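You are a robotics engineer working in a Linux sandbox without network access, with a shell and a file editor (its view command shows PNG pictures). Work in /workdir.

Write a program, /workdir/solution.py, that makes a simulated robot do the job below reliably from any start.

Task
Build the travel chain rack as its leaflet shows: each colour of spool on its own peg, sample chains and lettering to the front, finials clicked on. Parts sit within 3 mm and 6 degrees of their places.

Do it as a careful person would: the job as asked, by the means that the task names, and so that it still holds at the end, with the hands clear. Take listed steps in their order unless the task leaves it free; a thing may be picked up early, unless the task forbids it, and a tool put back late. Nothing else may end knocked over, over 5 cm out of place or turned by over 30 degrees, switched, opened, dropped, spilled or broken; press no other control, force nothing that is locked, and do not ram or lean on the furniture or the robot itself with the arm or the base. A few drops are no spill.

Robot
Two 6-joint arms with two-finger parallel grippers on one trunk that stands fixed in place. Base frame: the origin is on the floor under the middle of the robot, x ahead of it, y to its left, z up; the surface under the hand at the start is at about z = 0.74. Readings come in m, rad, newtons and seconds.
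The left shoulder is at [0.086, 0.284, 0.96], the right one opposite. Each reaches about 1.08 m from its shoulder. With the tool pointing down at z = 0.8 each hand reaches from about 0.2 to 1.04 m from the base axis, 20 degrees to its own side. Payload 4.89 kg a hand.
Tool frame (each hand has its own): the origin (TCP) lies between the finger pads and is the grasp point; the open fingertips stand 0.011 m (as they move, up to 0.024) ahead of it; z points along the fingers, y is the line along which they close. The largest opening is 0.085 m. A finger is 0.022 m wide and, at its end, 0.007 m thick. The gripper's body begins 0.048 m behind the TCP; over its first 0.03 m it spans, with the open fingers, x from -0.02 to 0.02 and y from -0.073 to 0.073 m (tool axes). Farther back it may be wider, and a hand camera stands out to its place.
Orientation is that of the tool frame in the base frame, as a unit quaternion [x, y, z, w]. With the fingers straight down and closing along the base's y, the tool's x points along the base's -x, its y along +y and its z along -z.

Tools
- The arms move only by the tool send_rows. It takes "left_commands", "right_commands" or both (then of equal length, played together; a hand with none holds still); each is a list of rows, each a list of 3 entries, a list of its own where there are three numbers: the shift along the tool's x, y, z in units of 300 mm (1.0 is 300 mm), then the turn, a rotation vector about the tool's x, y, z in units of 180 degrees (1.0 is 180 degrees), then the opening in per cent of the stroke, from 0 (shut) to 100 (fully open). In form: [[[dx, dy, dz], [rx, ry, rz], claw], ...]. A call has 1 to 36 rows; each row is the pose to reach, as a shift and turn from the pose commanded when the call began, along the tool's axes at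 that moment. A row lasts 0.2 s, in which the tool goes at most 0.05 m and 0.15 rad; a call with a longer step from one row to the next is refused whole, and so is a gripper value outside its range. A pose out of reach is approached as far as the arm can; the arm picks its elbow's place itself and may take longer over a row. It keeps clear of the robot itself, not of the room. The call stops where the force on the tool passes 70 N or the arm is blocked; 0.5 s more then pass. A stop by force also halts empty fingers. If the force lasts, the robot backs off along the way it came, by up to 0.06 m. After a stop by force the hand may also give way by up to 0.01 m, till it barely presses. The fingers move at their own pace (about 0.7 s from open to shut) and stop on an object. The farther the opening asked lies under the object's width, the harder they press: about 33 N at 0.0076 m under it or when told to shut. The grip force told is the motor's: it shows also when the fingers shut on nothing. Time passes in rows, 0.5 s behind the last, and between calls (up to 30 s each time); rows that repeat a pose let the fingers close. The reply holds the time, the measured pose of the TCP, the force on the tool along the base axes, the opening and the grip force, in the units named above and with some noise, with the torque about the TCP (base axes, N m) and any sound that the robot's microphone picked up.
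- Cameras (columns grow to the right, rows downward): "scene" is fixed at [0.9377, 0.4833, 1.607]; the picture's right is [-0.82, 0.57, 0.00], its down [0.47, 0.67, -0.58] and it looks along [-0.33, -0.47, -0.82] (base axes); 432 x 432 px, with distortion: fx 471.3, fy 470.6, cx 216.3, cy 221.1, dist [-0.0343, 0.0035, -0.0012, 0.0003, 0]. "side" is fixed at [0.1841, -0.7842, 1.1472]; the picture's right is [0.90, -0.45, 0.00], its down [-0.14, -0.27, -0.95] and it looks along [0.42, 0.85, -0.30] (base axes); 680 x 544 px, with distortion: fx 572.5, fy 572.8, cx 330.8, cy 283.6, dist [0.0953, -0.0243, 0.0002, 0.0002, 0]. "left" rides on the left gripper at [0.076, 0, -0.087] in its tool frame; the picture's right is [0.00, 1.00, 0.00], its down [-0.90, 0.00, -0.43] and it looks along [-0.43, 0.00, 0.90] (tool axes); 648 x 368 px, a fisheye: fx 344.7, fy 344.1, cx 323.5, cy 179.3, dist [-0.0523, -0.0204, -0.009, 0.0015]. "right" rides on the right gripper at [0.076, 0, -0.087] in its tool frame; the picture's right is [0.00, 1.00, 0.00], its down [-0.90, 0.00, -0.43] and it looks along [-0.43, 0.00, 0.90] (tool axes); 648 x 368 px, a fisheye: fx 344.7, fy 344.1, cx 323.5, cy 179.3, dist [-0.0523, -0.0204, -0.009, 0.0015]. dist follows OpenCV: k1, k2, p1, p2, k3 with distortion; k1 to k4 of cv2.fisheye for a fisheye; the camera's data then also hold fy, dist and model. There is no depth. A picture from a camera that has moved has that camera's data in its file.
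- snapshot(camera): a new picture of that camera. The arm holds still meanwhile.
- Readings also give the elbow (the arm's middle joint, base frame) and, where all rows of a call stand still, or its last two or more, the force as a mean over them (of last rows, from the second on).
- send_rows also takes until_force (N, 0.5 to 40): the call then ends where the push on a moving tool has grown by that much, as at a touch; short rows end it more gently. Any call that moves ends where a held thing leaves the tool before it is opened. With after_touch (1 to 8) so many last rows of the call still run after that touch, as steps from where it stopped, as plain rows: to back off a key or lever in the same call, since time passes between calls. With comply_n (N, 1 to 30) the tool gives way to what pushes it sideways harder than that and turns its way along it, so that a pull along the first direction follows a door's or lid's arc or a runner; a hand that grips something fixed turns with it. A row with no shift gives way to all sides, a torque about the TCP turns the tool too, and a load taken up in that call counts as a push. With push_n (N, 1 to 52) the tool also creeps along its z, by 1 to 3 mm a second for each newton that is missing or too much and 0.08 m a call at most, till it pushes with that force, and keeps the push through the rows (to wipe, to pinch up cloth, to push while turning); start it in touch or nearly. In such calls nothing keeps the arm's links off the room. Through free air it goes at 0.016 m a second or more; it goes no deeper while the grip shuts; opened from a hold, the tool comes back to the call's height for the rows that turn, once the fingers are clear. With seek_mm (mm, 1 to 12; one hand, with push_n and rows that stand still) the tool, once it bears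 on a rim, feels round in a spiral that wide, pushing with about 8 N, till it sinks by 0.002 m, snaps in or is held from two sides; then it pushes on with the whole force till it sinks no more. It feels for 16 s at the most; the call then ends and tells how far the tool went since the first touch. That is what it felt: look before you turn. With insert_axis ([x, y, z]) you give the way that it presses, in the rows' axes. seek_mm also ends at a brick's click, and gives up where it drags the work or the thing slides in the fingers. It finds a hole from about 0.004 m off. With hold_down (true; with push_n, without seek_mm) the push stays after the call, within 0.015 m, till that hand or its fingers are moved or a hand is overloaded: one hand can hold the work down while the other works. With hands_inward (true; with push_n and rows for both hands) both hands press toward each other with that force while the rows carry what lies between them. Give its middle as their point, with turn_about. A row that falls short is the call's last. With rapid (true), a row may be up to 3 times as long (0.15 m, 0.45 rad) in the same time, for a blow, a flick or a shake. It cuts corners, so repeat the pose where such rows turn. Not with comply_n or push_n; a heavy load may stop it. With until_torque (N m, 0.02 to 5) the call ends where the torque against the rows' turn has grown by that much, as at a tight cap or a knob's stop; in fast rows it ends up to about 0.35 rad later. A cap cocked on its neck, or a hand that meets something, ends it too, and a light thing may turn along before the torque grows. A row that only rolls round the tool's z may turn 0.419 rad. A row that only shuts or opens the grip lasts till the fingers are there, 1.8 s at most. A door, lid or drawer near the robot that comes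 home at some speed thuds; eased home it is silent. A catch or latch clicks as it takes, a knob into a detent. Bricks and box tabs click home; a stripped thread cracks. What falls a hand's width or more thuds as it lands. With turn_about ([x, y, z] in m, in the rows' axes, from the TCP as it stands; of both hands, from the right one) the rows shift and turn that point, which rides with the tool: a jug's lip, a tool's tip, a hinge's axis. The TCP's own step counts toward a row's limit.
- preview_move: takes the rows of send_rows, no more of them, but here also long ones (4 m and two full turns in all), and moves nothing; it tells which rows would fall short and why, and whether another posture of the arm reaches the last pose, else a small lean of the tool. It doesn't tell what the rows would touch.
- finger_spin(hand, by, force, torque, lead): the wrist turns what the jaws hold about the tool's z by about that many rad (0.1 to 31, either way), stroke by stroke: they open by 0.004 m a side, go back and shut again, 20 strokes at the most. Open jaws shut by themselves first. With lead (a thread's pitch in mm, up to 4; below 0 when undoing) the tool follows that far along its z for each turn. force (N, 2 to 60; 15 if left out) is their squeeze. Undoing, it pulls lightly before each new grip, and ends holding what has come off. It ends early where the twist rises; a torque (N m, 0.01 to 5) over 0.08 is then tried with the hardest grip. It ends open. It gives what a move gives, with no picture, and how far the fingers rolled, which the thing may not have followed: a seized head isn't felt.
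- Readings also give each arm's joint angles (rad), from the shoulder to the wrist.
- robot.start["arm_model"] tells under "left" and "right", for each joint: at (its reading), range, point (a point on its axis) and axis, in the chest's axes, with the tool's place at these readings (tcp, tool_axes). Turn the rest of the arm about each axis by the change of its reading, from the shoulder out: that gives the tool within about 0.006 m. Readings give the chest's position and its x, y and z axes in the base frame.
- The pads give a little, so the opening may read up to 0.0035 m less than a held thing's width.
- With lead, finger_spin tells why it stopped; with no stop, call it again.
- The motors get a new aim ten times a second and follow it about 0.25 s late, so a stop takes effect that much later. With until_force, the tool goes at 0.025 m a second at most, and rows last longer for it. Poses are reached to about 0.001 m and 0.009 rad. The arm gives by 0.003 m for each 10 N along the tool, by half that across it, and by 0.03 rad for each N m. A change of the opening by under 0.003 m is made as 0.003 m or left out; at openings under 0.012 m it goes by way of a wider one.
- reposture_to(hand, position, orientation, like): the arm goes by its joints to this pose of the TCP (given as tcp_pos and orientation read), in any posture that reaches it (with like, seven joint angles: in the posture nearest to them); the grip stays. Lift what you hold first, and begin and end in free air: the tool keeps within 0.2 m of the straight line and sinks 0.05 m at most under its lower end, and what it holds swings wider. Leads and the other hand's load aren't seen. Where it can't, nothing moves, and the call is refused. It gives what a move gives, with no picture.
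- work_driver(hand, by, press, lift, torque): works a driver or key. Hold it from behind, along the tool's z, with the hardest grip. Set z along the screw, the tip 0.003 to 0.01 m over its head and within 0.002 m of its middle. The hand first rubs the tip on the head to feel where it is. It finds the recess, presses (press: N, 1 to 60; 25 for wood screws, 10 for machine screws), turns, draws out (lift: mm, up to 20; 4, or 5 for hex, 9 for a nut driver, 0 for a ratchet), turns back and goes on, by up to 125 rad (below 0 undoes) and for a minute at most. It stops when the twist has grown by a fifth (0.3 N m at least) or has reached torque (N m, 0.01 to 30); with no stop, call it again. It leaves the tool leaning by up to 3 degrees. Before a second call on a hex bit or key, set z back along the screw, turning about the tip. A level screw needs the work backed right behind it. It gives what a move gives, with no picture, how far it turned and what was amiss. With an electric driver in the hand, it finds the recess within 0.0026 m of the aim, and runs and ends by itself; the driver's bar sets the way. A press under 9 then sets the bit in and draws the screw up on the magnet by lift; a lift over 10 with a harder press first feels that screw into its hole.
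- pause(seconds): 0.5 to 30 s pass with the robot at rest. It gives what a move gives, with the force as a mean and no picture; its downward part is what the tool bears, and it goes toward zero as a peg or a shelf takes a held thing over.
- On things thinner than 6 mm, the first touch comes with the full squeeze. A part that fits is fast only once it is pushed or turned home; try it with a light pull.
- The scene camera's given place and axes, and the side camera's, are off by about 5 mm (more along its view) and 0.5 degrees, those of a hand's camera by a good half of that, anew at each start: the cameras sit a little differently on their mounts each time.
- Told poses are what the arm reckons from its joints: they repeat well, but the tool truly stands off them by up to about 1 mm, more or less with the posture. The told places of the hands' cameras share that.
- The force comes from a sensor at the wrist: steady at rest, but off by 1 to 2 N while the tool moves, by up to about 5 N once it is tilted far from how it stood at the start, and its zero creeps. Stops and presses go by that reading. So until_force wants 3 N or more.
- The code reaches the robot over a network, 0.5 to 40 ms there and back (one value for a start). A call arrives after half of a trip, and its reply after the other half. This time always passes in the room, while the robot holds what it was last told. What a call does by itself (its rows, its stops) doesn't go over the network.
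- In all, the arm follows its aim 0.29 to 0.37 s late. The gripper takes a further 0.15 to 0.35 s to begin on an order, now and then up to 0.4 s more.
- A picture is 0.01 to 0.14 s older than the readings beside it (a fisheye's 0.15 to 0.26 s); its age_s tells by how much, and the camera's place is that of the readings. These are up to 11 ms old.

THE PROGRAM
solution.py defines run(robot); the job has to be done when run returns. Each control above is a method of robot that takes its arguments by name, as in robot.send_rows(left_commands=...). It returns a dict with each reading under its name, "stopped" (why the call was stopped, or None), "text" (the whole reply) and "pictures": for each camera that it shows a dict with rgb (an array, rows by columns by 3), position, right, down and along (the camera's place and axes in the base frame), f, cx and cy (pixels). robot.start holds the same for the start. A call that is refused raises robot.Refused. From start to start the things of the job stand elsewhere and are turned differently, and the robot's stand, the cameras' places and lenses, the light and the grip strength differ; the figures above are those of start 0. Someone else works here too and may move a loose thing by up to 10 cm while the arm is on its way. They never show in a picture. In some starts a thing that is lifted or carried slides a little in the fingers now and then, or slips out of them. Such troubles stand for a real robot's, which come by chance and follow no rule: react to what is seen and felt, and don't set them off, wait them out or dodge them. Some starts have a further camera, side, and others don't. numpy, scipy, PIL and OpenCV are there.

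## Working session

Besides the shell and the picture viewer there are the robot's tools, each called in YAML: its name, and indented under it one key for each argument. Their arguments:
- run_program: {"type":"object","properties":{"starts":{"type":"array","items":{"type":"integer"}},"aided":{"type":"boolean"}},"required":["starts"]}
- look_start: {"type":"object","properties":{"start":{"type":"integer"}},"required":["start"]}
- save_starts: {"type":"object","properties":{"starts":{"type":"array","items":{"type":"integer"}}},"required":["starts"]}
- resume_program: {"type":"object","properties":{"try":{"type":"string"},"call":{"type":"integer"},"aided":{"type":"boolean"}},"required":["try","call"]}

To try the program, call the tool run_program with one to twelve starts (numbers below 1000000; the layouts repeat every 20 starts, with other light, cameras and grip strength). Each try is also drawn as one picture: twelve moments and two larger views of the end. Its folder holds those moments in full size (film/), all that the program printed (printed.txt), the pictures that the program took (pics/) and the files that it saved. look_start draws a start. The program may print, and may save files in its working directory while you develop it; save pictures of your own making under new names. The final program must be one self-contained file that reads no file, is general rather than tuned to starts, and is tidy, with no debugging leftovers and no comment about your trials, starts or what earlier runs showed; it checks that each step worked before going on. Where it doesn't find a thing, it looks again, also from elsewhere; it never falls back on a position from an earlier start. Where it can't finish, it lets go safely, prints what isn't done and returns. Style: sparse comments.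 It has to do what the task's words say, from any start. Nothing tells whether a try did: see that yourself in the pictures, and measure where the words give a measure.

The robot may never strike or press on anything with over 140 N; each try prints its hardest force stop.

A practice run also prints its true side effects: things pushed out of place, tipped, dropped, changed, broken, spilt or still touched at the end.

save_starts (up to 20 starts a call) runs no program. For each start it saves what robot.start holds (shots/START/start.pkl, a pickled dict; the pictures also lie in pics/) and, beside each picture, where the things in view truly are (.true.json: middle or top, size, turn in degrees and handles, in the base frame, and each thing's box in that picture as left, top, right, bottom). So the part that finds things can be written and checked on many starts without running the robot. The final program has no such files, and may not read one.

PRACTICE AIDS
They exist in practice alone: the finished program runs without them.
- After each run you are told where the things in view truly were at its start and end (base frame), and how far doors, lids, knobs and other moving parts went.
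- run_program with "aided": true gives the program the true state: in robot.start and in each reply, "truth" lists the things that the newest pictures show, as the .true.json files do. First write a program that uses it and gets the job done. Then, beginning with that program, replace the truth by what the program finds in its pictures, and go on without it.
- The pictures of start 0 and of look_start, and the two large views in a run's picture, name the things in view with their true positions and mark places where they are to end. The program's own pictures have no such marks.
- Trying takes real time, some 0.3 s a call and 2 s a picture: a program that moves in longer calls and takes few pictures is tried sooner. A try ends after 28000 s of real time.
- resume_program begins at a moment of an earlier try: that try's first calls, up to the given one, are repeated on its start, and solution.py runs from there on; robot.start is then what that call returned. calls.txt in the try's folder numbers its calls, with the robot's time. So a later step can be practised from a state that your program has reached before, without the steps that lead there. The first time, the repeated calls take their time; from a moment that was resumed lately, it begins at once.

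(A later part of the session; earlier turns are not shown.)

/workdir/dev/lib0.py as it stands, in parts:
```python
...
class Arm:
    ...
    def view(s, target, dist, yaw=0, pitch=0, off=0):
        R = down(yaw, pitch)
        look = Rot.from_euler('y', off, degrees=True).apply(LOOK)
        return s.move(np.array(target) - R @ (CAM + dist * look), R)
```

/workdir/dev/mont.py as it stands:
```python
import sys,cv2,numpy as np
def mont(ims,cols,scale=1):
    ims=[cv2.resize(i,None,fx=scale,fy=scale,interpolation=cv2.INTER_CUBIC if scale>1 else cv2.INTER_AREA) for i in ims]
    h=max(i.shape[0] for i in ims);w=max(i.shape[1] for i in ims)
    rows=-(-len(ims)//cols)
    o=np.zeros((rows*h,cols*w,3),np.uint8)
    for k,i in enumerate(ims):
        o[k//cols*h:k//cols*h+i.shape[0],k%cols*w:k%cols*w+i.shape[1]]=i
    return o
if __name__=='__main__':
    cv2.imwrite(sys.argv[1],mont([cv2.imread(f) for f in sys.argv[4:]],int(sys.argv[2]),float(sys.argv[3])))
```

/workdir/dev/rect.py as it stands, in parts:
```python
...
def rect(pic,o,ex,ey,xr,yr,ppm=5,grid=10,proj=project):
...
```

View /workdir/v/a.png

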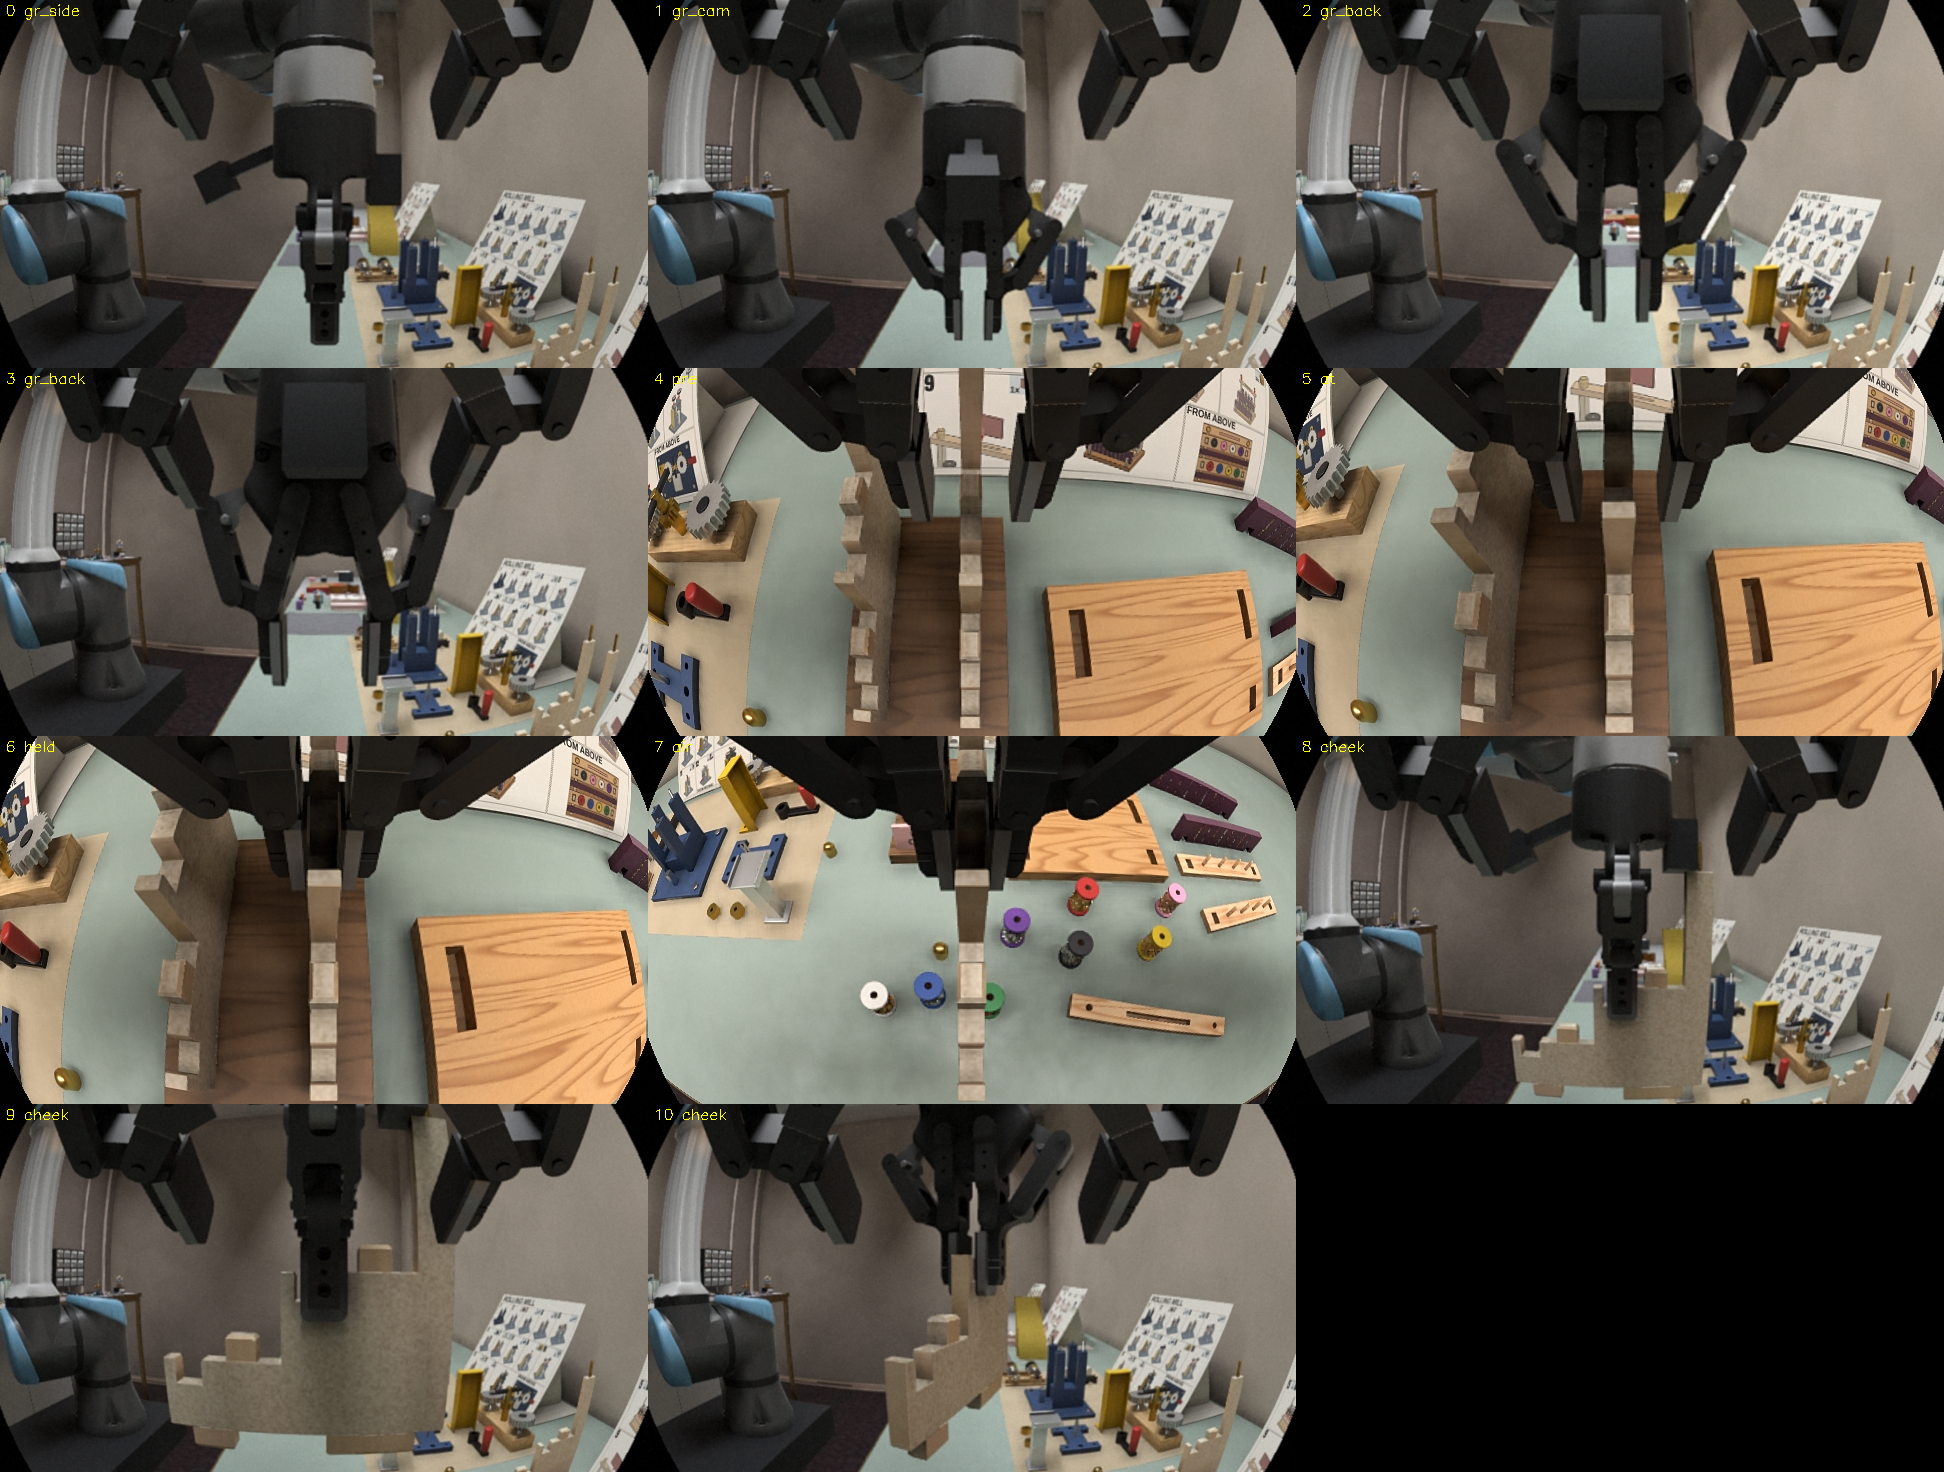

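```bash
cd /workdir && python3 - <<'E'
import sys; sys.path.insert(0,'dev')
from rect import *
log=pickle.load(open('runs/005_start0/log.pkl','rb'))
def g(i,xr,yr,gam=.6):
    l=log[i];pic=dict(l['pic']);pic['rgb']=(255*(pic['rgb']/255)**gam).astype(np.uint8)
    return rect(pic,l['r']['left_tcp_pos'],[1,0,0],[0,0,1],xr,yr,4)
cv2.imwrite('v/a.png',mont([g(0,(-110,80),(-30,150)),g(2,(-95,95),(-30,150)),g(1,(-95,95),(-30,150)),g(9,(-100,90),(-110,70),1)],2))
for l in log[4:8]:
    p=l['pic'];Rc=np.array([p['right'],p['down'],p['along']]).T
    print(Rc.T@(l['p']-p['position'])*1e3)
log=pickle.load(open('runs/004_start0/log.pkl','rb'))
for l in log:
    p=l['pic'];Rc=np.array([p['right'],p['down'],p['along']]).T
    print(np.round(Rc.T@(l['p']-p['position'])*1e3,1),end='')
E
```

```text
[ -0.67906  31.04625 109.6596 ]
[ -0.8787   30.85632 109.54752]
[ -0.87017  30.79108 109.55231]
[ -0.85698  30.71244 109.50389]
[ -0.3  32.3 109.6][ -0.2  32.8 110. ][  0.2  32.5 109.8][  0.6  32.8 109.7][ -0.5  31.8 109.8][ -0.7  31.7 109.5][ -0.3  31.9 109.5][-1.00e-01  3.27e+01  1.10e+02][ -0.2  33.2 110.4][ -0.3  32.8 110. ][ -0.4  32.8 110.2][ -0.4  33.1 110.3][ -0.6  32.6 109.6][ -0.4  32.1 110. ][ -0.8  32.5 109.9][ -0.5  31.5 109.3][ -0.   32.2 109.6][ -0.7  32.6 110.2][ -0.5  32.8 110.1][ -0.6  31.5 109.7][ -0.5  33.  110.2][ -0.5  33.  110. ][ -0.5  32.2 109.6][ -0.6  32.2 109.6][ -0.5  32.2 109.6][ -0.8  31.  109.6][ -0.9  31.  109.7][ -1.   31.7 109.7]
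```

View /workdir/v/a.png

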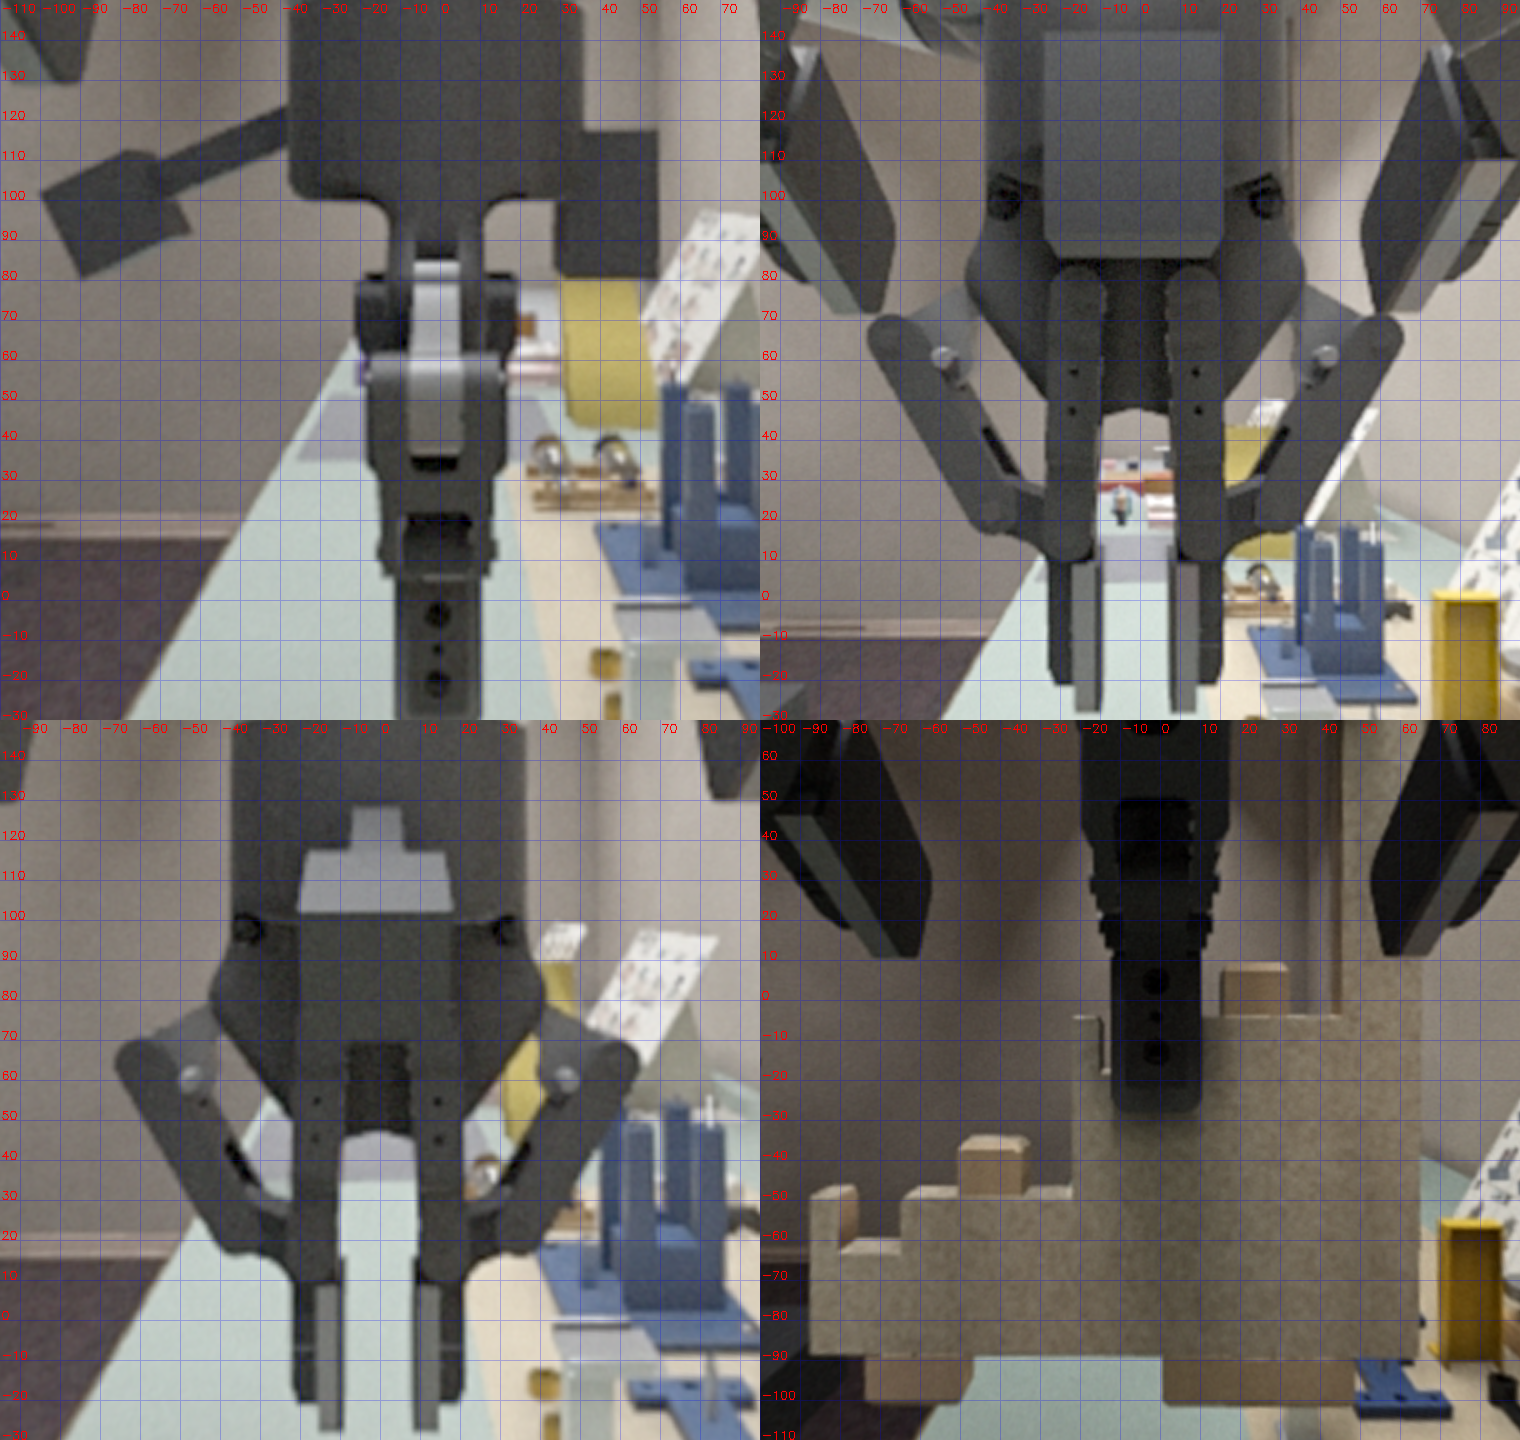

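```bash
cd /workdir && mkdir -p src && cat > src/a_geom.py <<'E'
"""Builds the travel chain rack. Lengths are in mm, poses are 4 x 4 matrices in the base frame."""
import itertools

import cv2
import numpy as np
from scipy import ndimage
from scipy.optimize import linear_sum_assignment
from scipy.spatial.transform import Rotation

TABLE = 740.0
UP = np.array([0.0, 0.0, 1.0])


# ---------------------------------------------------------------- geometry

def frame(rotation=None, at=(0, 0, 0)):
    pose = np.eye(4)
    if rotation is not None:
        pose[:3, :3] = rotation
    pose[:3, 3] = at
    return pose


def shift(x=0.0, y=0.0, z=0.0):
    return frame(at=(x, y, z))


def turn(axis, degrees):
    return frame(Rotation.from_euler(axis, degrees, degrees=True).as_matrix())


def twist(step):
    return frame(cv2.Rodrigues(np.array(step[3:], float))[0], step[:3])


def untwist(pose):
    return np.r_[pose[:3, 3], Rotation.from_matrix(pose[:3, :3]).as_rotvec()]


def inv(pose):
    return frame(pose[:3, :3].T, -pose[:3, :3].T @ pose[:3, 3])


def apply(pose, points):
    return np.asarray(points, float) @ pose[:3, :3].T + pose[:3, 3]


def norm(v):
    return np.linalg.norm(v, axis=-1)


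def unit(v):
    return v / (norm(v)[..., None] + 1e-12)


def wrap(degrees):
    return (degrees + 180.0) % 360.0 - 180.0


def bearing(v):
    return np.degrees(np.arctan2(v[1], v[0]))


def tilt(pose):
    return np.degrees(np.arccos(np.clip(pose[2, 2], -1, 1)))


def apart(a, b):
    step = untwist(inv(a) @ b)
    return norm(step[:3]), np.degrees(norm(step[3:]))


def grid(*axes):
    return np.stack(np.meshgrid(*axes, indexing='ij'), -1).reshape(-1, len(axes))


def ring(count):
    angle = np.arange(count) * 2 * np.pi / count
    return np.stack([np.cos(angle), np.sin(angle), 0 * angle], -1)


class Solid:
    """Boxes (x0, x1, y0, y1, z0, z1), upright rods (x, y, radius, z0, z1, domed) and bores (x, y, radius, z)."""

    def __init__(self, boxes=(), rods=(), bores=()):
        self.boxes = np.sort(np.array(boxes, float).reshape(-1, 3, 2), axis=2)
        self.rods, self.bores = list(rods), list(bores)
        hulls = [(x - r, x + r, y - r, y + r, z0, z1) for x, y, r, z0, z1, _ in rods]
        self.hulls = np.concatenate([self.boxes, np.reshape(hulls, (-1, 3, 2))])
        self.low, self.high = self.hulls[..., 0].min(0), self.hulls[..., 1].max(0)
        self.middle = (self.low + self.high) / 2
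        self.corners = grid(*zip(self.low, self.high))
        self.found_edges = self.found_skin = None

    def distance(self, points):
        """Signed distance of the points from the solid."""
        best = np.full(points.shape[:-1], np.inf)
        for box in self.boxes:
            out = np.maximum(box[:, 0] - points, points - box[:, 1])
            best = np.minimum(best, norm(np.maximum(out, 0)) + np.minimum(out.max(-1), 0))
        for x, y, r, z0, z1, _ in self.rods:
            side = norm(points[..., :2] - (x, y)) - r
            end = np.maximum(z0 - points[..., 2], points[..., 2] - z1)
            outside = np.hypot(np.maximum(side, 0), np.maximum(end, 0))
            best = np.minimum(best, outside + np.minimum(np.maximum(side, end), 0))
        return best

    def hides(self, points, eye, grow=0.0):
        ray = eye - points
        ray = np.where(np.abs(ray) < 1e-9, 1e-9, ray)
        hidden = np.zeros(len(points), bool)
        for box in self.boxes:
            a, b = (box[:, 0] - grow - points) / ray, (box[:, 1] + grow - points) / ray
            hidden |= np.maximum(np.minimum(a, b).max(1), 0) < np.minimum(np.maximum(a, b).min(1), 1)
        for x, y, r, z0, z1, domed in self.rods:
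            off, flat = points[:, :2] - (x, y), (ray[:, :2] ** 2).sum(1)
            mid = -(off * ray[:, :2]).sum(1) / flat
            half = np.sqrt(np.maximum(mid ** 2 - ((off ** 2).sum(1) - (r + grow) ** 2) / flat, 0))
            top = z1 + grow if grow > 0 else z1 - r * domed
            a, b = (z0 - grow - points[:, 2]) / ray[:, 2], (top - points[:, 2]) / ray[:, 2]
            enter = np.maximum(np.maximum(mid - half, np.minimum(a, b)), 0)
            hidden |= enter < np.minimum(np.minimum(mid + half, np.maximum(a, b)), 1)
        return hidden

    @property
    def skin(self):
        """Points all over the surface."""
        if self.found_skin is None:
            points = [grid(*[np.linspace(a, b, int((b - a) / 5) + 2) for a, b in box]) for box in self.boxes]
            for x, y, r, z0, z1, _ in self.rods:
                points += [ring(int(r) + 4) * r + (x, y, z) for z in np.linspace(z0, z1, int((z1 - z0) / 5) + 2)]
                points += [ring(5) * r / 2 + (x, y, z) for z in (z0, z1)]
            points = np.concatenate(points)
            self.found_skin = points[self.distance(points) > -0.01]
        return self.found_skin

    def face_width(self, points, along, inward):
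        steps = np.arange(0.25, 60, 0.5)
        walk = points[:, None] + steps[:, None] * along
        on = (self.distance(walk + 0.1 * inward) <= 0) & (self.distance(walk - 0.1 * inward) > 0)
        return np.cumprod(on, 1).sum(1)[:, None] * 0.5 * along

    @property
    def edges(self):
        """Rows of point, tangent, way out and the spans of the two faces that meet there."""
        if self.found_edges is None:
            rows, axes = [], np.eye(3)
            for box, k, i, j in itertools.product(self.boxes, range(3), (0, 1), (0, 1)):
                a, b = (k + 1) % 3, (k + 2) % 3
                count = int((box[k, 1] - box[k, 0]) ** 0.6) + 1
                points = np.zeros((count, 3))
                points[:, k] = np.linspace(*box[k], 2 * count + 3)[2:-1:2]
                points[:, a], points[:, b] = box[a, i], box[b, j]
                u, v = axes[a] * (1 - 2 * i), axes[b] * (1 - 2 * j)
                around = points[:, None] + 0.1 * np.array([u - v, v - u, -u - v])
                points = points[(self.distance(around) > 0).all(1)]
                if len(points):
                    rows.append((points, axes[k], -u - v, self.face_width(points, u, v), self.face_width(points, v, u)))
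            for x, y, r, z0, z1, domed in self.rods:
                out = ring(int(2 * r) + 6)
                for z, sign in ((z0, -1), (z1, 1))[:2 - domed]:
                    if self.distance(np.array([x + r - 0.1, y, z + 0.1 * sign])) > 0:
                        rows.append((out * r + (x, y, z), np.cross(UP, out), out + sign * UP, -out * r, sign * (z0 - z1) * UP))
            for x, y, r, z in self.bores:
                out = ring(14)
                sign = np.sign(z - self.middle[2])
                rows.append((out * r + (x, y, z), np.cross(UP, out), sign * UP, -out * 2 * r, -out * 2 * r))
            self.found_edges = np.concatenate([np.stack(np.broadcast_arrays(*row), 1) for row in rows])
        return self.found_edges

    def outline(self, eye):
        """The edges and contours that show from the eye, as rows like those of edges."""
        rows = []
        for x, y, r, z0, z1, domed in self.rods:
            top = np.array([x, y, z1 - r * domed])
            flat = (eye - top) * (1, 1, 0)
            if norm(flat) > 2 * r and top[2] - z0 > 6:
                near = r / norm(flat)
                heights = np.linspace(z0 - top[2] + 2, -1, 6)[:, None] * UP
                for sign in (-1, 1):
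                    out = unit(flat) * near + sign * np.sqrt(1 - near ** 2) * np.cross(UP, unit(flat))
                    rows.append((top + heights + r * out, UP, out, -out * 2 * r, -out * 2 * r))
            if domed:
                sight, near = unit(eye - top), r / norm(eye - top)
                side = unit(np.cross(sight, UP + 1e-6))
                out = ring(int(2 * r) + 8) @ np.array([side, np.cross(sight, side), sight])
                out = out * np.sqrt(1 - near ** 2) + sight * near
                out = out[out[:, 2] > 0]
                rows.append((top + r * out, unit(np.cross(sight, out)), out, -out * 2 * r, -out * 2 * r))
        rows = np.concatenate([self.edges] + [np.stack(np.broadcast_arrays(*row), 1) for row in rows])
        return rows[~self.hides(rows[:, 0] + 0.02 * rows[:, 2], eye)]


def plate(half_x, half_y, z0, z1, x0, x1, gaps):
    """Boxes of a plate with slots from x0 to x1 at both its ends; gaps are their spans in y."""
    boxes = [(-x0, x0, -half_y, half_y, z0, z1)]
    for s in (-1, 1):
        boxes.append((s * x1, s * half_x, -half_y, half_y, z0, z1))
        boxes += [(s * x0, s * x1, a, b, z0, z1) for a, b in np.r_[-half_y, np.ravel(gaps), half_y].reshape(-1, 2)]
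    return boxes


E
cat > src/b_parts.py <<'E'
# ---------------------------------------------------------------- the kit and the hand
# In a part's frame x runs along the rack, y to its back and z up from the part's foot.

PEGS = (-61.5, -20.5, 20.5, 61.5)
SOLIDS = {
    'base': Solid([(-110, 110, -80, 80, 0, 6)] + plate(110, 80, 6, 20.5, 84.4, 95.6, [(-62.5, -37.5), (12.5, 61)])),
    'cheek': Solid([(-5, 5, *span) for span in (
        (-62, -38, 0, 14), (13, 60, 0, 14), (-76, -69, 14, 54), (-69, -53.5, 14, 40), (-53.5, -10, 14, 54),
        (-39, -23, 54, 67), (-10, -3, 14, 99), (-3, 12.5, 14, 85), (12.5, 56, 14, 99), (27, 43, 99, 112),
        (56, 76, 14, 184))], [(0, 66, 3, 184, 206, 1)]),
    'shelf': Solid(plate(110, 17, 0, 10, 84.2, 95.8, [(-8.5, 8.5)]), [(x, 0, 3, 10, 36, 1) for x in PEGS]),
    'bar': Solid([(-110, 110, -7, 7, 13, 52), (-83.5, 83.5, -7, 7, 0, 13),
                  (-110, -96.5, -7, 7, 0, 13), (96.5, 110, -7, 7, 0, 13)]),
    'rail': Solid([(-110, 110, -12, 12, 0, 5), (-110, -45, -12, 12, 5, 14), (45, 110, -12, 12, 5, 14),
                   (-45, 45, -12, -3, 5, 14), (-45, 45, 3, 12, 5, 14)],
                  bores=[(x, 0, 3.6, z) for x in (-90, 90) for z in (0, 14)]),
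    'spool': Solid(rods=[(0, 0, 13.5, 0, 5, 0), (0, 0, 12, 5, 38, 0), (0, 0, 13.5, 38, 43, 0)],
                   bores=[(0, 0, 3.6, 0), (0, 0, 3.6, 43)]),
    'finial': Solid(rods=[(0, 0, 8, 0, 22, 1)]),
    'sign': Solid([(-44, 44, -2.5, 2.5, 0, 50)]),
    'stand': Solid([(-52, 52, -116, 80, 0, 20)]),
}


def tip_reach(width):
    """How far the fingertips stand ahead of the TCP at this opening."""
    return np.sqrt(57.5 ** 2 - (width / 2 - 5.7) ** 2) - 33.0


def pads(width):
    tip = tip_reach(width)
    return Solid([(-11, 11, s * width / 2, s * (width / 2 + 7), tip - 37.5, tip) for s in (-1, 1)])


def fingers(width):
    tip, half = tip_reach(width), width / 2
    boxes = [(-15, 15, -42, 42, -104, -48)]
    for s in (-1, 1):
        boxes += [(-11, 11, s * half, s * (half + 7), tip - 38, tip),
                  (-8, 8, s * half, s * (half + 13), tip - 38, tip - 6),
                  (-14, 14, s * half, s * (half + 16), tip - 44, tip - 37)]
        for a, b in ((0, 0.2), (0.2, 0.45), (0.45, 0.7), (0.7, 1)):
            outer = (half + 32) * (1 - b) + 74 * b
            inner = min(half, half * (1 - b) + 7 * b)
            deep = 15 if a == 0 else 20
            boxes.append((-deep, deep, s * inner, s * outer, tip - 42 - 50 * b - 12 * (b == 1), tip - 42 - 50 * a))
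    return boxes


E
cat > src/c_see.py <<'E'
# ---------------------------------------------------------------- pictures and model fitting

class View:
    """A picture with its camera. A hand's view follows that hand's calibration."""

    def __init__(self, picture, arm=None):
        self.rgb = np.ascontiguousarray(picture['rgb'])
        self.soft = cv2.GaussianBlur(self.rgb.astype(np.float32), (0, 0), 0.6)
        self.focal = np.array([picture['f'], picture.get('fy', picture['f'])])
        self.centre = np.array([picture['cx'], picture['cy']])
        self.bend = np.array(picture.get('dist', np.zeros(5)), float)
        self.fisheye = picture.get('model') == 'fisheye'
        axes = Rotation.from_matrix(np.array([picture[k] for k in ('right', 'down', 'along')]).T).as_matrix()
        self.told = frame(axes, 1000 * np.array(picture['position']))
        self.arm = arm
        if arm:
            self.width = arm.width
            self.hand = Solid(fingers(arm.width))
            self.tool = frame(axes @ MOUNT[:3, :3].T, arm.pose[:3, 3])

    @property
    def pose(self):
        return self.tool @ self.arm.mount if self.arm else self.told

    @property
    def eye(self):
        return self.pose[:3, 3]

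    def project(self, points):
        q, k = apply(inv(self.pose), points), self.bend
        off = norm(q[..., :2]) + 1e-9
        angle = np.arctan2(off, q[..., 2])
        if self.fisheye:
            s = angle ** 2
            radius = np.where(angle < 1.2, angle * (1 + s * (k[0] + s * (k[1] + s * (k[2] + s * k[3])))), 9.0)
        else:
            t = np.tan(np.minimum(angle, 0.9))
            radius = np.where(angle < 0.9, t * (1 + t ** 2 * (k[0] + t ** 2 * k[1])), 9.0)
        return self.centre + self.focal * q[..., :2] * (radius / off)[..., None]

    def holds(self, pixels, rim=4):
        inside = ((pixels > rim) & (pixels < np.array(self.rgb.shape[1::-1]) - 1 - rim)).all(-1)
        return inside & (norm((pixels - self.centre) / self.focal) < 0.92)

    def shows(self, points, others=()):
        seen = self.holds(self.project(points))
        for solid, pose in list(others) + ([(self.hand, self.tool)] if self.arm else []):
            if seen.any():
                back = inv(pose)
                seen[seen] = ~solid.hides(apply(back, points[seen]), apply(back, self.eye), 0.8)
        return seen

    def sample(self, pixels, image=None):
        flat = pixels.reshape(len(pixels), -1, 2).astype(np.float32)
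        image = self.soft if image is None else image
        values = cv2.remap(image, flat[..., 0], flat[..., 1], cv2.INTER_CUBIC, borderMode=cv2.BORDER_REPLICATE)
        return values.reshape(pixels.shape[:-1] + image.shape[2:])


class Trace:
    """A solid's outline in one view, with the picture's edge strength across it."""
    STEP = 0.5

    def __init__(self, view, solid, pose, reach, others=(), own=False):
        self.view = view
        rows = solid.outline(apply(inv(pose), view.eye))
        self.local, points = rows[:, 0], apply(pose, rows[:, 0])
        ways = rows[:, 1:] @ pose[:3, :3].T
        pixels = view.project(points)
        slope = (view.project(points[:, None] + 0.01 * np.eye(3)) - pixels[:, None]) / 0.01
        tangent = np.einsum('nk,nkp->np', ways[:, 0], slope)
        normal = unit(tangent)[:, ::-1] * (1, -1)
        pull = np.einsum('nkp,np->nk', slope, normal)
        keep = view.holds(pixels) if own else view.shows(points, others)
        keep &= norm(tangent) > 0.25 * norm(pull)
        for face, other in ((2, 3), (3, 2)):
            # the two borders of a face seen nearly edge-on blur into one
            wide = np.abs((ways[:, face] * pull).sum(1))
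            keep &= (wide > 3) | ((ways[:, other] * (view.eye - points)).sum(1) > 0)
        self.local, self.points, self.pixels = self.local[keep], points[keep], pixels[keep]
        self.normal, self.pull, self.count = normal[keep], pull[keep], keep.sum()
        self.rows = rows[keep]  #D
        if not self.count:
            return
        across = np.arange(-reach - 1, reach + 1.1, self.STEP)
        lines = self.pixels[:, None] + across[:, None] * self.normal[:, None]
        beside = unit(tangent[keep])[:, None, None] * np.array([-1.5, 0, 1.5])[:, None]
        colour = view.sample(lines[:, :, None] + beside).mean(2)
        change = colour[:, 2:] - colour[:, :-2]
        grey = change.mean(-1, keepdims=True)
        self.grey = grey[..., 0]  #D
        level = ndimage.uniform_filter1d(colour[:, 1:-1].mean(-1), 41, axis=1, mode='nearest')
        self.strength = norm(grey + 2 * (change - grey)) / np.sqrt(level + 20)
        self.across = across[1:-1]

    def jacobian(self, pose):
        """Pixels across the outline for each small twist of what carries it, in that frame."""
        pull = self.pull @ pose[:3, :3]
        return np.hstack([pull, np.cross(apply(inv(pose), self.points), pull)])

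    def misses(self, spread):
        """How far off the likeliest edge lies at each point, and how clear it is."""
        s = self.strength
        peak = (s[:, 1:-1] >= s[:, :-2]) & (s[:, 1:-1] > s[:, 2:])
        merit = peak * s[:, 1:-1] / (1 + (self.across[1:-1] / spread) ** 2)
        n, k = np.arange(self.count), merit.argmax(1) + 1
        a, b, c = s[n, k - 1], s[n, k], s[n, k + 1]
        miss = self.across[k] + self.STEP * np.clip((c - a) / (2 * (2 * b - a - c) + 1e-9), -1, 1)
        return miss, peak.any(1) * clarity(b)


def clarity(strength):
    return strength ** 4 / (strength ** 4 + 0.7 ** 4)


E
cat > dev/env.py <<'E'
import glob,sys,pickle,json,time,os
sys.path.insert(0,'/workdir/dev')
from mont import mont
for f in sorted(glob.glob('/workdir/src/*.py')):
    exec(compile(open(f).read(),f,'exec'))
np.set_printoptions(precision=2,suppress=True,linewidth=170)
if 'MOUNT' not in globals():
    MOUNT = shift(76,0,-85.2) @ turn('y',-25.5) @ turn('z',90)
class FakeArm:
    def __init__(s,side): s.mount=MOUNT.copy(); s.side=side
def draw(view,items,sc=2,others=(),own=False):
    im=cv2.resize(view.rgb[...,::-1],None,fx=sc,fy=sc,interpolation=cv2.INTER_CUBIC)
    for solid,pose in items:
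        t=Trace(view,solid,pose,3,[o for o in others if o[1] is not pose],own=own)
        if not t.count: continue
        m,w=t.misses(1.5)
        for p,mm,ww in zip(t.pixels,m,w):
            q=(p+.5)*sc-.5
            cv2.circle(im,(int(q[0]*16),int(q[1]*16)),16,(0,255,0) if abs(mm)<.8 and ww>.5 else (0,0,255),-1,cv2.LINE_AA,4)
    return cv2.rotate(im,cv2.ROTATE_180) if view.fisheye else im
KIND={'travel':'base','stepped':'cheek','peg':'shelf','velvet':'bar','grooved':'rail'}
def truth_parts(things):
    out=[]
    for t in things:
        w=t['name'].split()[0];k=KIND.get(w,'spool')
        out.append([k,shift(t['centre'][0]*1e3,t['centre'][1]*1e3,t['foot_top_z'][0]*1e3)@turn('z',t['yaw']),w if k=='spool' else k])
    return out
E
cat > dev/ba0.py <<'E'
from env import *
log=pickle.load(open('runs/004_start0/log.pkl','rb'))
arm=FakeArm('right');V=[]
A=[];b=[]
for l in log[:25]:
    arm.width=l['r']['right_gripper_width']*1e3; arm.pose=frame(l['R'],l['p']*1e3)
    v=View(l['pic'],arm);V.append(v)
    A.append(np.hstack([v.tool[:3,:3],np.eye(3)]));b.append(v.told[:3,3]-v.tool[:3,3])
    v.d=(v.told@inv(MOUNT))[:3,3]-v.tool[:3,3]
    if sys.argv[1]=='cam': v.tool=v.told@inv(MOUNT)
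A=np.vstack(A);b=np.hstack(b);x=np.linalg.lstsq(A,b)[0];print(x,np.std(A@x-b))
P=truth_parts(log[0]['truth'])+truth_parts(log[10]['truth'])[:1]
P+=[['stand',shift(737.5,244,740)@turn('z',-91),'stand'],['sign',shift(737.5,244,740)@turn('z',-91)@shift(0,-105,11),'sign'],['finial',shift(647,392,740),'finial']]
def present(i): return [k for k in range(len(P)) if not (k==0 and i>3) and not (k==16 and i<=3)]
nP=len(P);nV=len(V)
tool0=[v.tool.copy() for v in V];P0=[p[1].copy() for p in P]
dims={}
for it,(reach,spread) in enumerate([(10,8),(10,6),(8,4),(6,3),(5,2),(4,2),(3,1.5),(3,1.5),(3,1.5),(3,1.5),(3,1.5)]):
    N=6+6*nP+6*nV+4;ND=200 if it==10 else 0
    H=np.zeros((N+ND,N+ND));g=np.zeros(N+ND);res=[]
    for i,v in enumerate(V):
        for k in present(i):
            t=Trace(v,SOLIDS[P[k][0]],P[k][1],reach,[(SOLIDS[P[j][0]],P[j][1]) for j in present(i) if j!=k])
            if not t.count: continue
            m,w=t.misses(spread); res+=list(m[w>.5]); w=w/(1+(m/(spread/3))**2)/.5**2
            J=np.zeros((t.count,N+ND))
            J[:,:6]=-t.jacobian(v.pose);J[:,6+6*k:12+6*k]=t.jacobian(P[k][1])
            J[:,6+6*nP+6*i:12+6*nP+6*i]=-t.jacobian(v.tool)
            kk=np.clip(np.round((m-t.across[0])/.5).astype(int),0,len(t.across)-1)
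            J[:,N-1]=np.tanh(t.grey[np.arange(t.count),kk]/20)
            J[:,N-3:N-1]=t.normal
            J[:,N-4]=((t.pixels-v.centre)*t.normal).sum(1)/100
            if ND:
                pl=t.pull@P[k][1][:3,:3]
                S=SOLIDS[P[k][0]]
                for n in range(t.count):
                    tan=t.rows[n,1];out=t.rows[n,2]
                    isbox=len(S.boxes) and np.abs(out).sum()==2 and np.abs(tan).max()==1
                    if isbox:
                        for a in range(3):
                            if abs(tan[a])<.5:
                                c=t.local[n,a];sym=a==0 or (a==1 and P[k][0] not in('base','cheek','stand'))
                                key=(P[k][0],'xyz'[a],abs(c) if sym else c)
                                J[n,N+dims.setdefault(key,len(dims))]+=pl[n,a]*(np.sign(c) if sym else 1)
                    else:
                        rad=-unit(t.rows[n,3]);r=norm(t.rows[n,3])
                        J[n,N+dims.setdefault((P[k][0],'r',round(r,1)),len(dims))]+=pl[n]@rad
                        if abs(out[2])==1: J[n,N+dims.setdefault((P[k][0],'z',t.local[n,2]),len(dims))]+=pl[n,2]
                        elif out[2]>0: J[n,N+dims.setdefault((P[k][0],'dome',0),len(dims))]+=pl[n,2]
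                        c=t.local[n]-rad*r/2
                        if P[k][0] in('shelf','rail'): J[n,N+dims.setdefault((P[k][0],'cx',round(abs(c[0]),1)),len(dims))]+=pl[n,0]*np.sign(c[0])
                        if P[k][0] in('cheek'): J[n,N+dims.setdefault((P[k][0],'cy',round(abs(c[1]),1)),len(dims))]+=pl[n,1]
            H+=J.T@(J*w[:,None]);g+=J.T@(w*m)
    sig=np.r_[[3]*3,[.01]*3,np.tile([.4,.4,.1,.0005,.0005,.007],nP),np.tile([.5]*3+[.002]*3 if it>6 else [1e-3]*3+[1e-6]*3,nV),[1e-3 if not ND else 1]*4,[1]*ND]
    sig[6+6*17:6+6*20]=[3,3,.1,1e-3,1e-3,.01,3,3,3,.02,.02,.02,3,3,.1,1e-3,1e-3,1e-3]
    cur=np.r_[untwist(inv(MOUNT)@arm.mount),np.concatenate([untwist(inv(a)@b[1]) for a,b in zip(P0,P)]),np.concatenate([untwist(inv(a)@v.tool) for a,v in zip(tool0,V)]),np.zeros(4+ND)]
    d=np.linalg.solve(H+np.diag(sig**-2),g-cur/sig**2)
    arm.mount=arm.mount@twist(d[:6])
    for k in range(nP): P[k][1]=P[k][1]@twist(d[6+6*k:12+6*k])
    for i in range(nV): V[i].tool=V[i].tool@twist(d[6+6*nP+6*i:12+6*nP+6*i])
    print(it,len(res),np.median(np.abs(res)),untwist(inv(MOUNT)@arm.mount)*[1,1,1,57,57,57])
for i,v in enumerate(V): print(i,v.tool[:3,3]-tool0[i][:3,3],tool0[i][:3,:3]@untwist(inv(tool0[i])@v.tool)[3:]*57.3,v.d)
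print('f,c,bias',d[N-4:N])
last=None
for key in sorted(dims):
    if key[:2]!=last: print('\n',key[:2],end=' ');last=key[:2]
    print(f'{key[2]}:{d[N+dims[key]]:+.2f}',end='  ')
print()
for k in (1,2,18): print(untwist(inv(P[17][1])@P[k][1])*[1,1,1,57,57,57])
items=lambda i:[(SOLIDS[P[j][0]],P[j][1]) for j in present(i)]
cv2.imwrite('v/a.png',mont([draw(V[i],items(i),1.5,items(i)) for i in (9,12,18,21)],2))
pickle.dump((arm.mount,P),open('v/ba0.pkl','wb'))
E
export OMP_NUM_THREADS=1; time python3 dev/ba0.py cam | head -9; python3 dev/ba0.py tcp
```

```text
[ 76.27   0.08 -86.82  -0.09   0.5   -1.71] 0.1554108418270707
0 23058 2.0979130528867245 [-0.82  0.9  -2.14  0.07  0.15  0.02]
1 23559 0.9863752583041787 [-1.34  1.45 -3.37  0.12  0.26  0.03]
2 23295 0.481689365580678 [-1.54  1.71 -3.76  0.16  0.3   0.03]
3 22887 0.3693073242902756 [-1.59  1.82 -3.89  0.17  0.31  0.03]
4 22795 0.3496576249599457 [-1.63  1.92 -3.97  0.18  0.32  0.03]
5 22746 0.3509720414876938 [-1.64  1.96 -4.    0.18  0.32  0.03]
6 22652 0.34865812212228775 [-1.66  2.03 -4.07  0.19  0.32  0.03]
7 22633 0.3515396863222122 [-1.88  2.71 -4.98  0.24  0.3   0.03]
[ 76.27   0.08 -86.82  -0.09   0.5   -1.71] 0.1554108418270707
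0 23044 1.9331816360354424 [-0.75  1.06 -2.91  0.09  0.15  0.02]
1 23472 0.9064558632671833 [-1.24  1.66 -4.51  0.15  0.25  0.04]
2 22983 0.4217240437865257 [-1.41  1.85 -4.94  0.19  0.29  0.04]
3 22813 0.33371929824352264 [-1.44  1.9  -5.04  0.19  0.29  0.04]
4 22721 0.3189791589975357 [-1.45  1.92 -5.07  0.2   0.29  0.04]
5 22682 0.3155996650457382 [-1.44  1.93 -5.08  0.2   0.3   0.04]
6 22598 0.3100906014442444 [-1.44  1.93 -5.08  0.2   0.3   0.05]
7 22600 0.3081580102443695 [-1.55  2.16 -5.27  0.23  0.3   0.04]
8 22529 0.2721865624189377 [-1.54  2.27 -5.35  0.25  0.3   0.04]
9 22486 0.2661668509244919 [-1.54  2.31 -5.38  0.26  0.29  0.04]
10 22472 0.2611176073551178 [-1.4   2.25 -5.22  0.25  0.33  0.05]
0 [ 0.15 -0.16 -0.14] [-0.02  0.02 -0.02] [-0.33  0.28 -0.13]
1 [0.06 0.18 0.13] [-0.07  0.02  0.01] [-0.36  0.91 -0.06]
2 [-0.11 -0.33  0.26] [-0.01 -0.01  0.02] [ 0.18  0.61 -0.11]
3 [-0.03 -0.24  0.21] [-0.02  0.04  0.  ] [ 0.37  0.9  -0.32]
4 [-0.08 -0.14  0.13] [-0.02  0.04  0.02] [0.14 0.46 0.17]
5 [-0.02 -0.09 -0.03] [ 0.    0.02 -0.  ] [ 0.19  0.71 -0.15]
6 [-0.33 -0.22  0.1 ] [ 0.09  0.05 -0.01] [-0.31  0.06 -0.13]
7 [-0.1  -0.02  0.12] [ 0.05 -0.02 -0.02] [-0.1 -0.7 -0.5]
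8 [-0.13  0.13 -0.13] [ 0.06 -0.    0.02] [-0.18 -0.96 -1.18]
9 [ 0.16 -0.11 -0.17] [0.05 0.02 0.  ] [-0.33 -0.74 -0.62]
10 [-0.04  0.18 -0.1 ] [-0.04  0.06  0.01] [-0.38 -0.84 -0.59]
11 [0.09 0.   0.15] [0.04 0.01 0.01] [-0.45 -0.81 -1.04]
12 [-0.1   0.03  0.  ] [0.   0.03 0.01] [-0.58  0.57 -0.38]
13 [ 0.04 -0.12  0.16] [0.03 0.   0.02] [-0.34  0.43  0.22]
14 [0.25 0.16 0.25] [0.01 0.07 0.03] [-0.62  0.82  0.  ]
15 [-0.02  0.01 -0.3 ] [ 0.02  0.11 -0.02] [ 0.46  0.53 -0.28]
16 [0.   0.26 0.01] [-0.05  0.01 -0.04] [ 0.01  0.27 -0.03]
17 [-0.16 -0.09 -0.14] [-0.01 -0.05 -0.02] [-0.85  0.72 -0.14]
18 [-0.13 -0.27 -0.14] [-0.06 -0.01  0.  ] [-0.94  0.51 -0.42]
19 [-0.1  -0.13 -0.03] [0.02 0.09 0.02] [0.36 0.63 0.14]
20 [-0.24 -0.19 -0.1 ] [-0.04  0.04  0.02] [-1.16  0.45 -0.26]
21 [ 0.02 -0.25 -0.33] [-0.03 -0.03 -0.01] [-0.99  0.47 -0.64]
22 [0.17 0.17 0.12] [ 0.    0.02 -0.01] [-0.27  0.54 -0.14]
23 [0.19 0.17 0.13] [ 0.01  0.03 -0.01] [-0.27  0.55 -0.14]
24 [0.2  0.12 0.04] [ 0.02  0.03 -0.01] [-0.27  0.54 -0.14]
f,c,bias [ 0.    0.29  0.09 -0.14]

 ('bar', 'x') 83.5:-0.06  96.5:-0.00  110.0:-0.19  
 ('bar', 'y') 7.0:-0.07  
 ('bar', 'z') 0.0:+0.57  13.0:+1.16  52.0:+0.16  
 ('base', 'x') 84.4:-0.32  95.6:+0.19  110.0:-0.15  
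 ('base', 'y') -80.0:+0.25  -62.5:-0.00  -37.5:+0.23  12.5:-0.99  61.0:-0.34  80.0:-0.21  
 ('base', 'z') 0.0:+0.94  20.5:+0.67  
 ('cheek', 'cy') 66.0:-0.02  
 ('cheek', 'dome') 0:-0.58  
 ('cheek', 'r') 6.0:-0.03  
 ('cheek', 'x') 5.0:+0.12  
 ('cheek', 'y') -76.0:+0.06  -69.0:-0.20  -53.5:+0.31  -39.0:-0.04  -23.0:-0.10  -10.0:-0.38  -3.0:-0.78  12.5:-0.21  27.0:-0.05  43.0:-0.02  56.0:-0.05  76.0:-0.11  
 ('cheek', 'z') 40.0:-1.01  54.0:-0.89  67.0:-1.10  85.0:-0.88  99.0:-0.85  112.0:-0.95  184.0:-0.81  
 ('finial', 'dome') 0:-0.09  
 ('finial', 'r') 8.0:-0.17  16.0:-0.08  
 ('finial', 'z') 0.0:-0.05  
 ('rail', 'cx') 90.0:-0.03  
 ('rail', 'r') 7.2:+0.05  
 ('rail', 'x') 45.0:+0.61  110.0:-0.17  
 ('rail', 'y') 3.0:+0.01  12.0:-0.17  
 ('rail', 'z') 0.0:+0.32  14.0:+0.10  
 ('shelf', 'cx') 20.5:-0.33  61.5:-0.92  
 ('shelf', 'dome') 0:+0.71  
 ('shelf', 'r') 6.0:+0.01  
 ('shelf', 'x') 84.2:-0.11  95.8:+0.18  110.0:-0.14  
 ('shelf', 'y') 8.5:+0.18  17.0:-0.10  
 ('shelf', 'z') 0.0:+0.43  10.0:+0.47  
 ('sign', 'x') 44.0:+0.76  
 ('sign', 'y') 2.5:+0.06  
 ('sign', 'z') 50.0:-0.06  
 ('spool', 'r') 7.2:-0.17  13.5:-0.03  24.0:+0.17  
 ('spool', 'z') 0.0:+0.70  5.0:-0.32  38.0:+0.62  43.0:+0.40  
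 ('stand', 'x') 52.0:+0.23  
 ('stand', 'y') -116.0:+0.64  80.0:-0.61  
 ('stand', 'z') 0.0:+0.63  20.0:-0.95  
[-32.69  -0.36   5.9   -0.02  -0.06  -0.03]
[27.34 -0.44  6.03 -0.04 -0.03  0.05]
[  -2.34 -103.47   10.51   -0.14   -0.01   -0.05]
real	0m34.491s
user	0m32.935s
sys	0m0.332s
```

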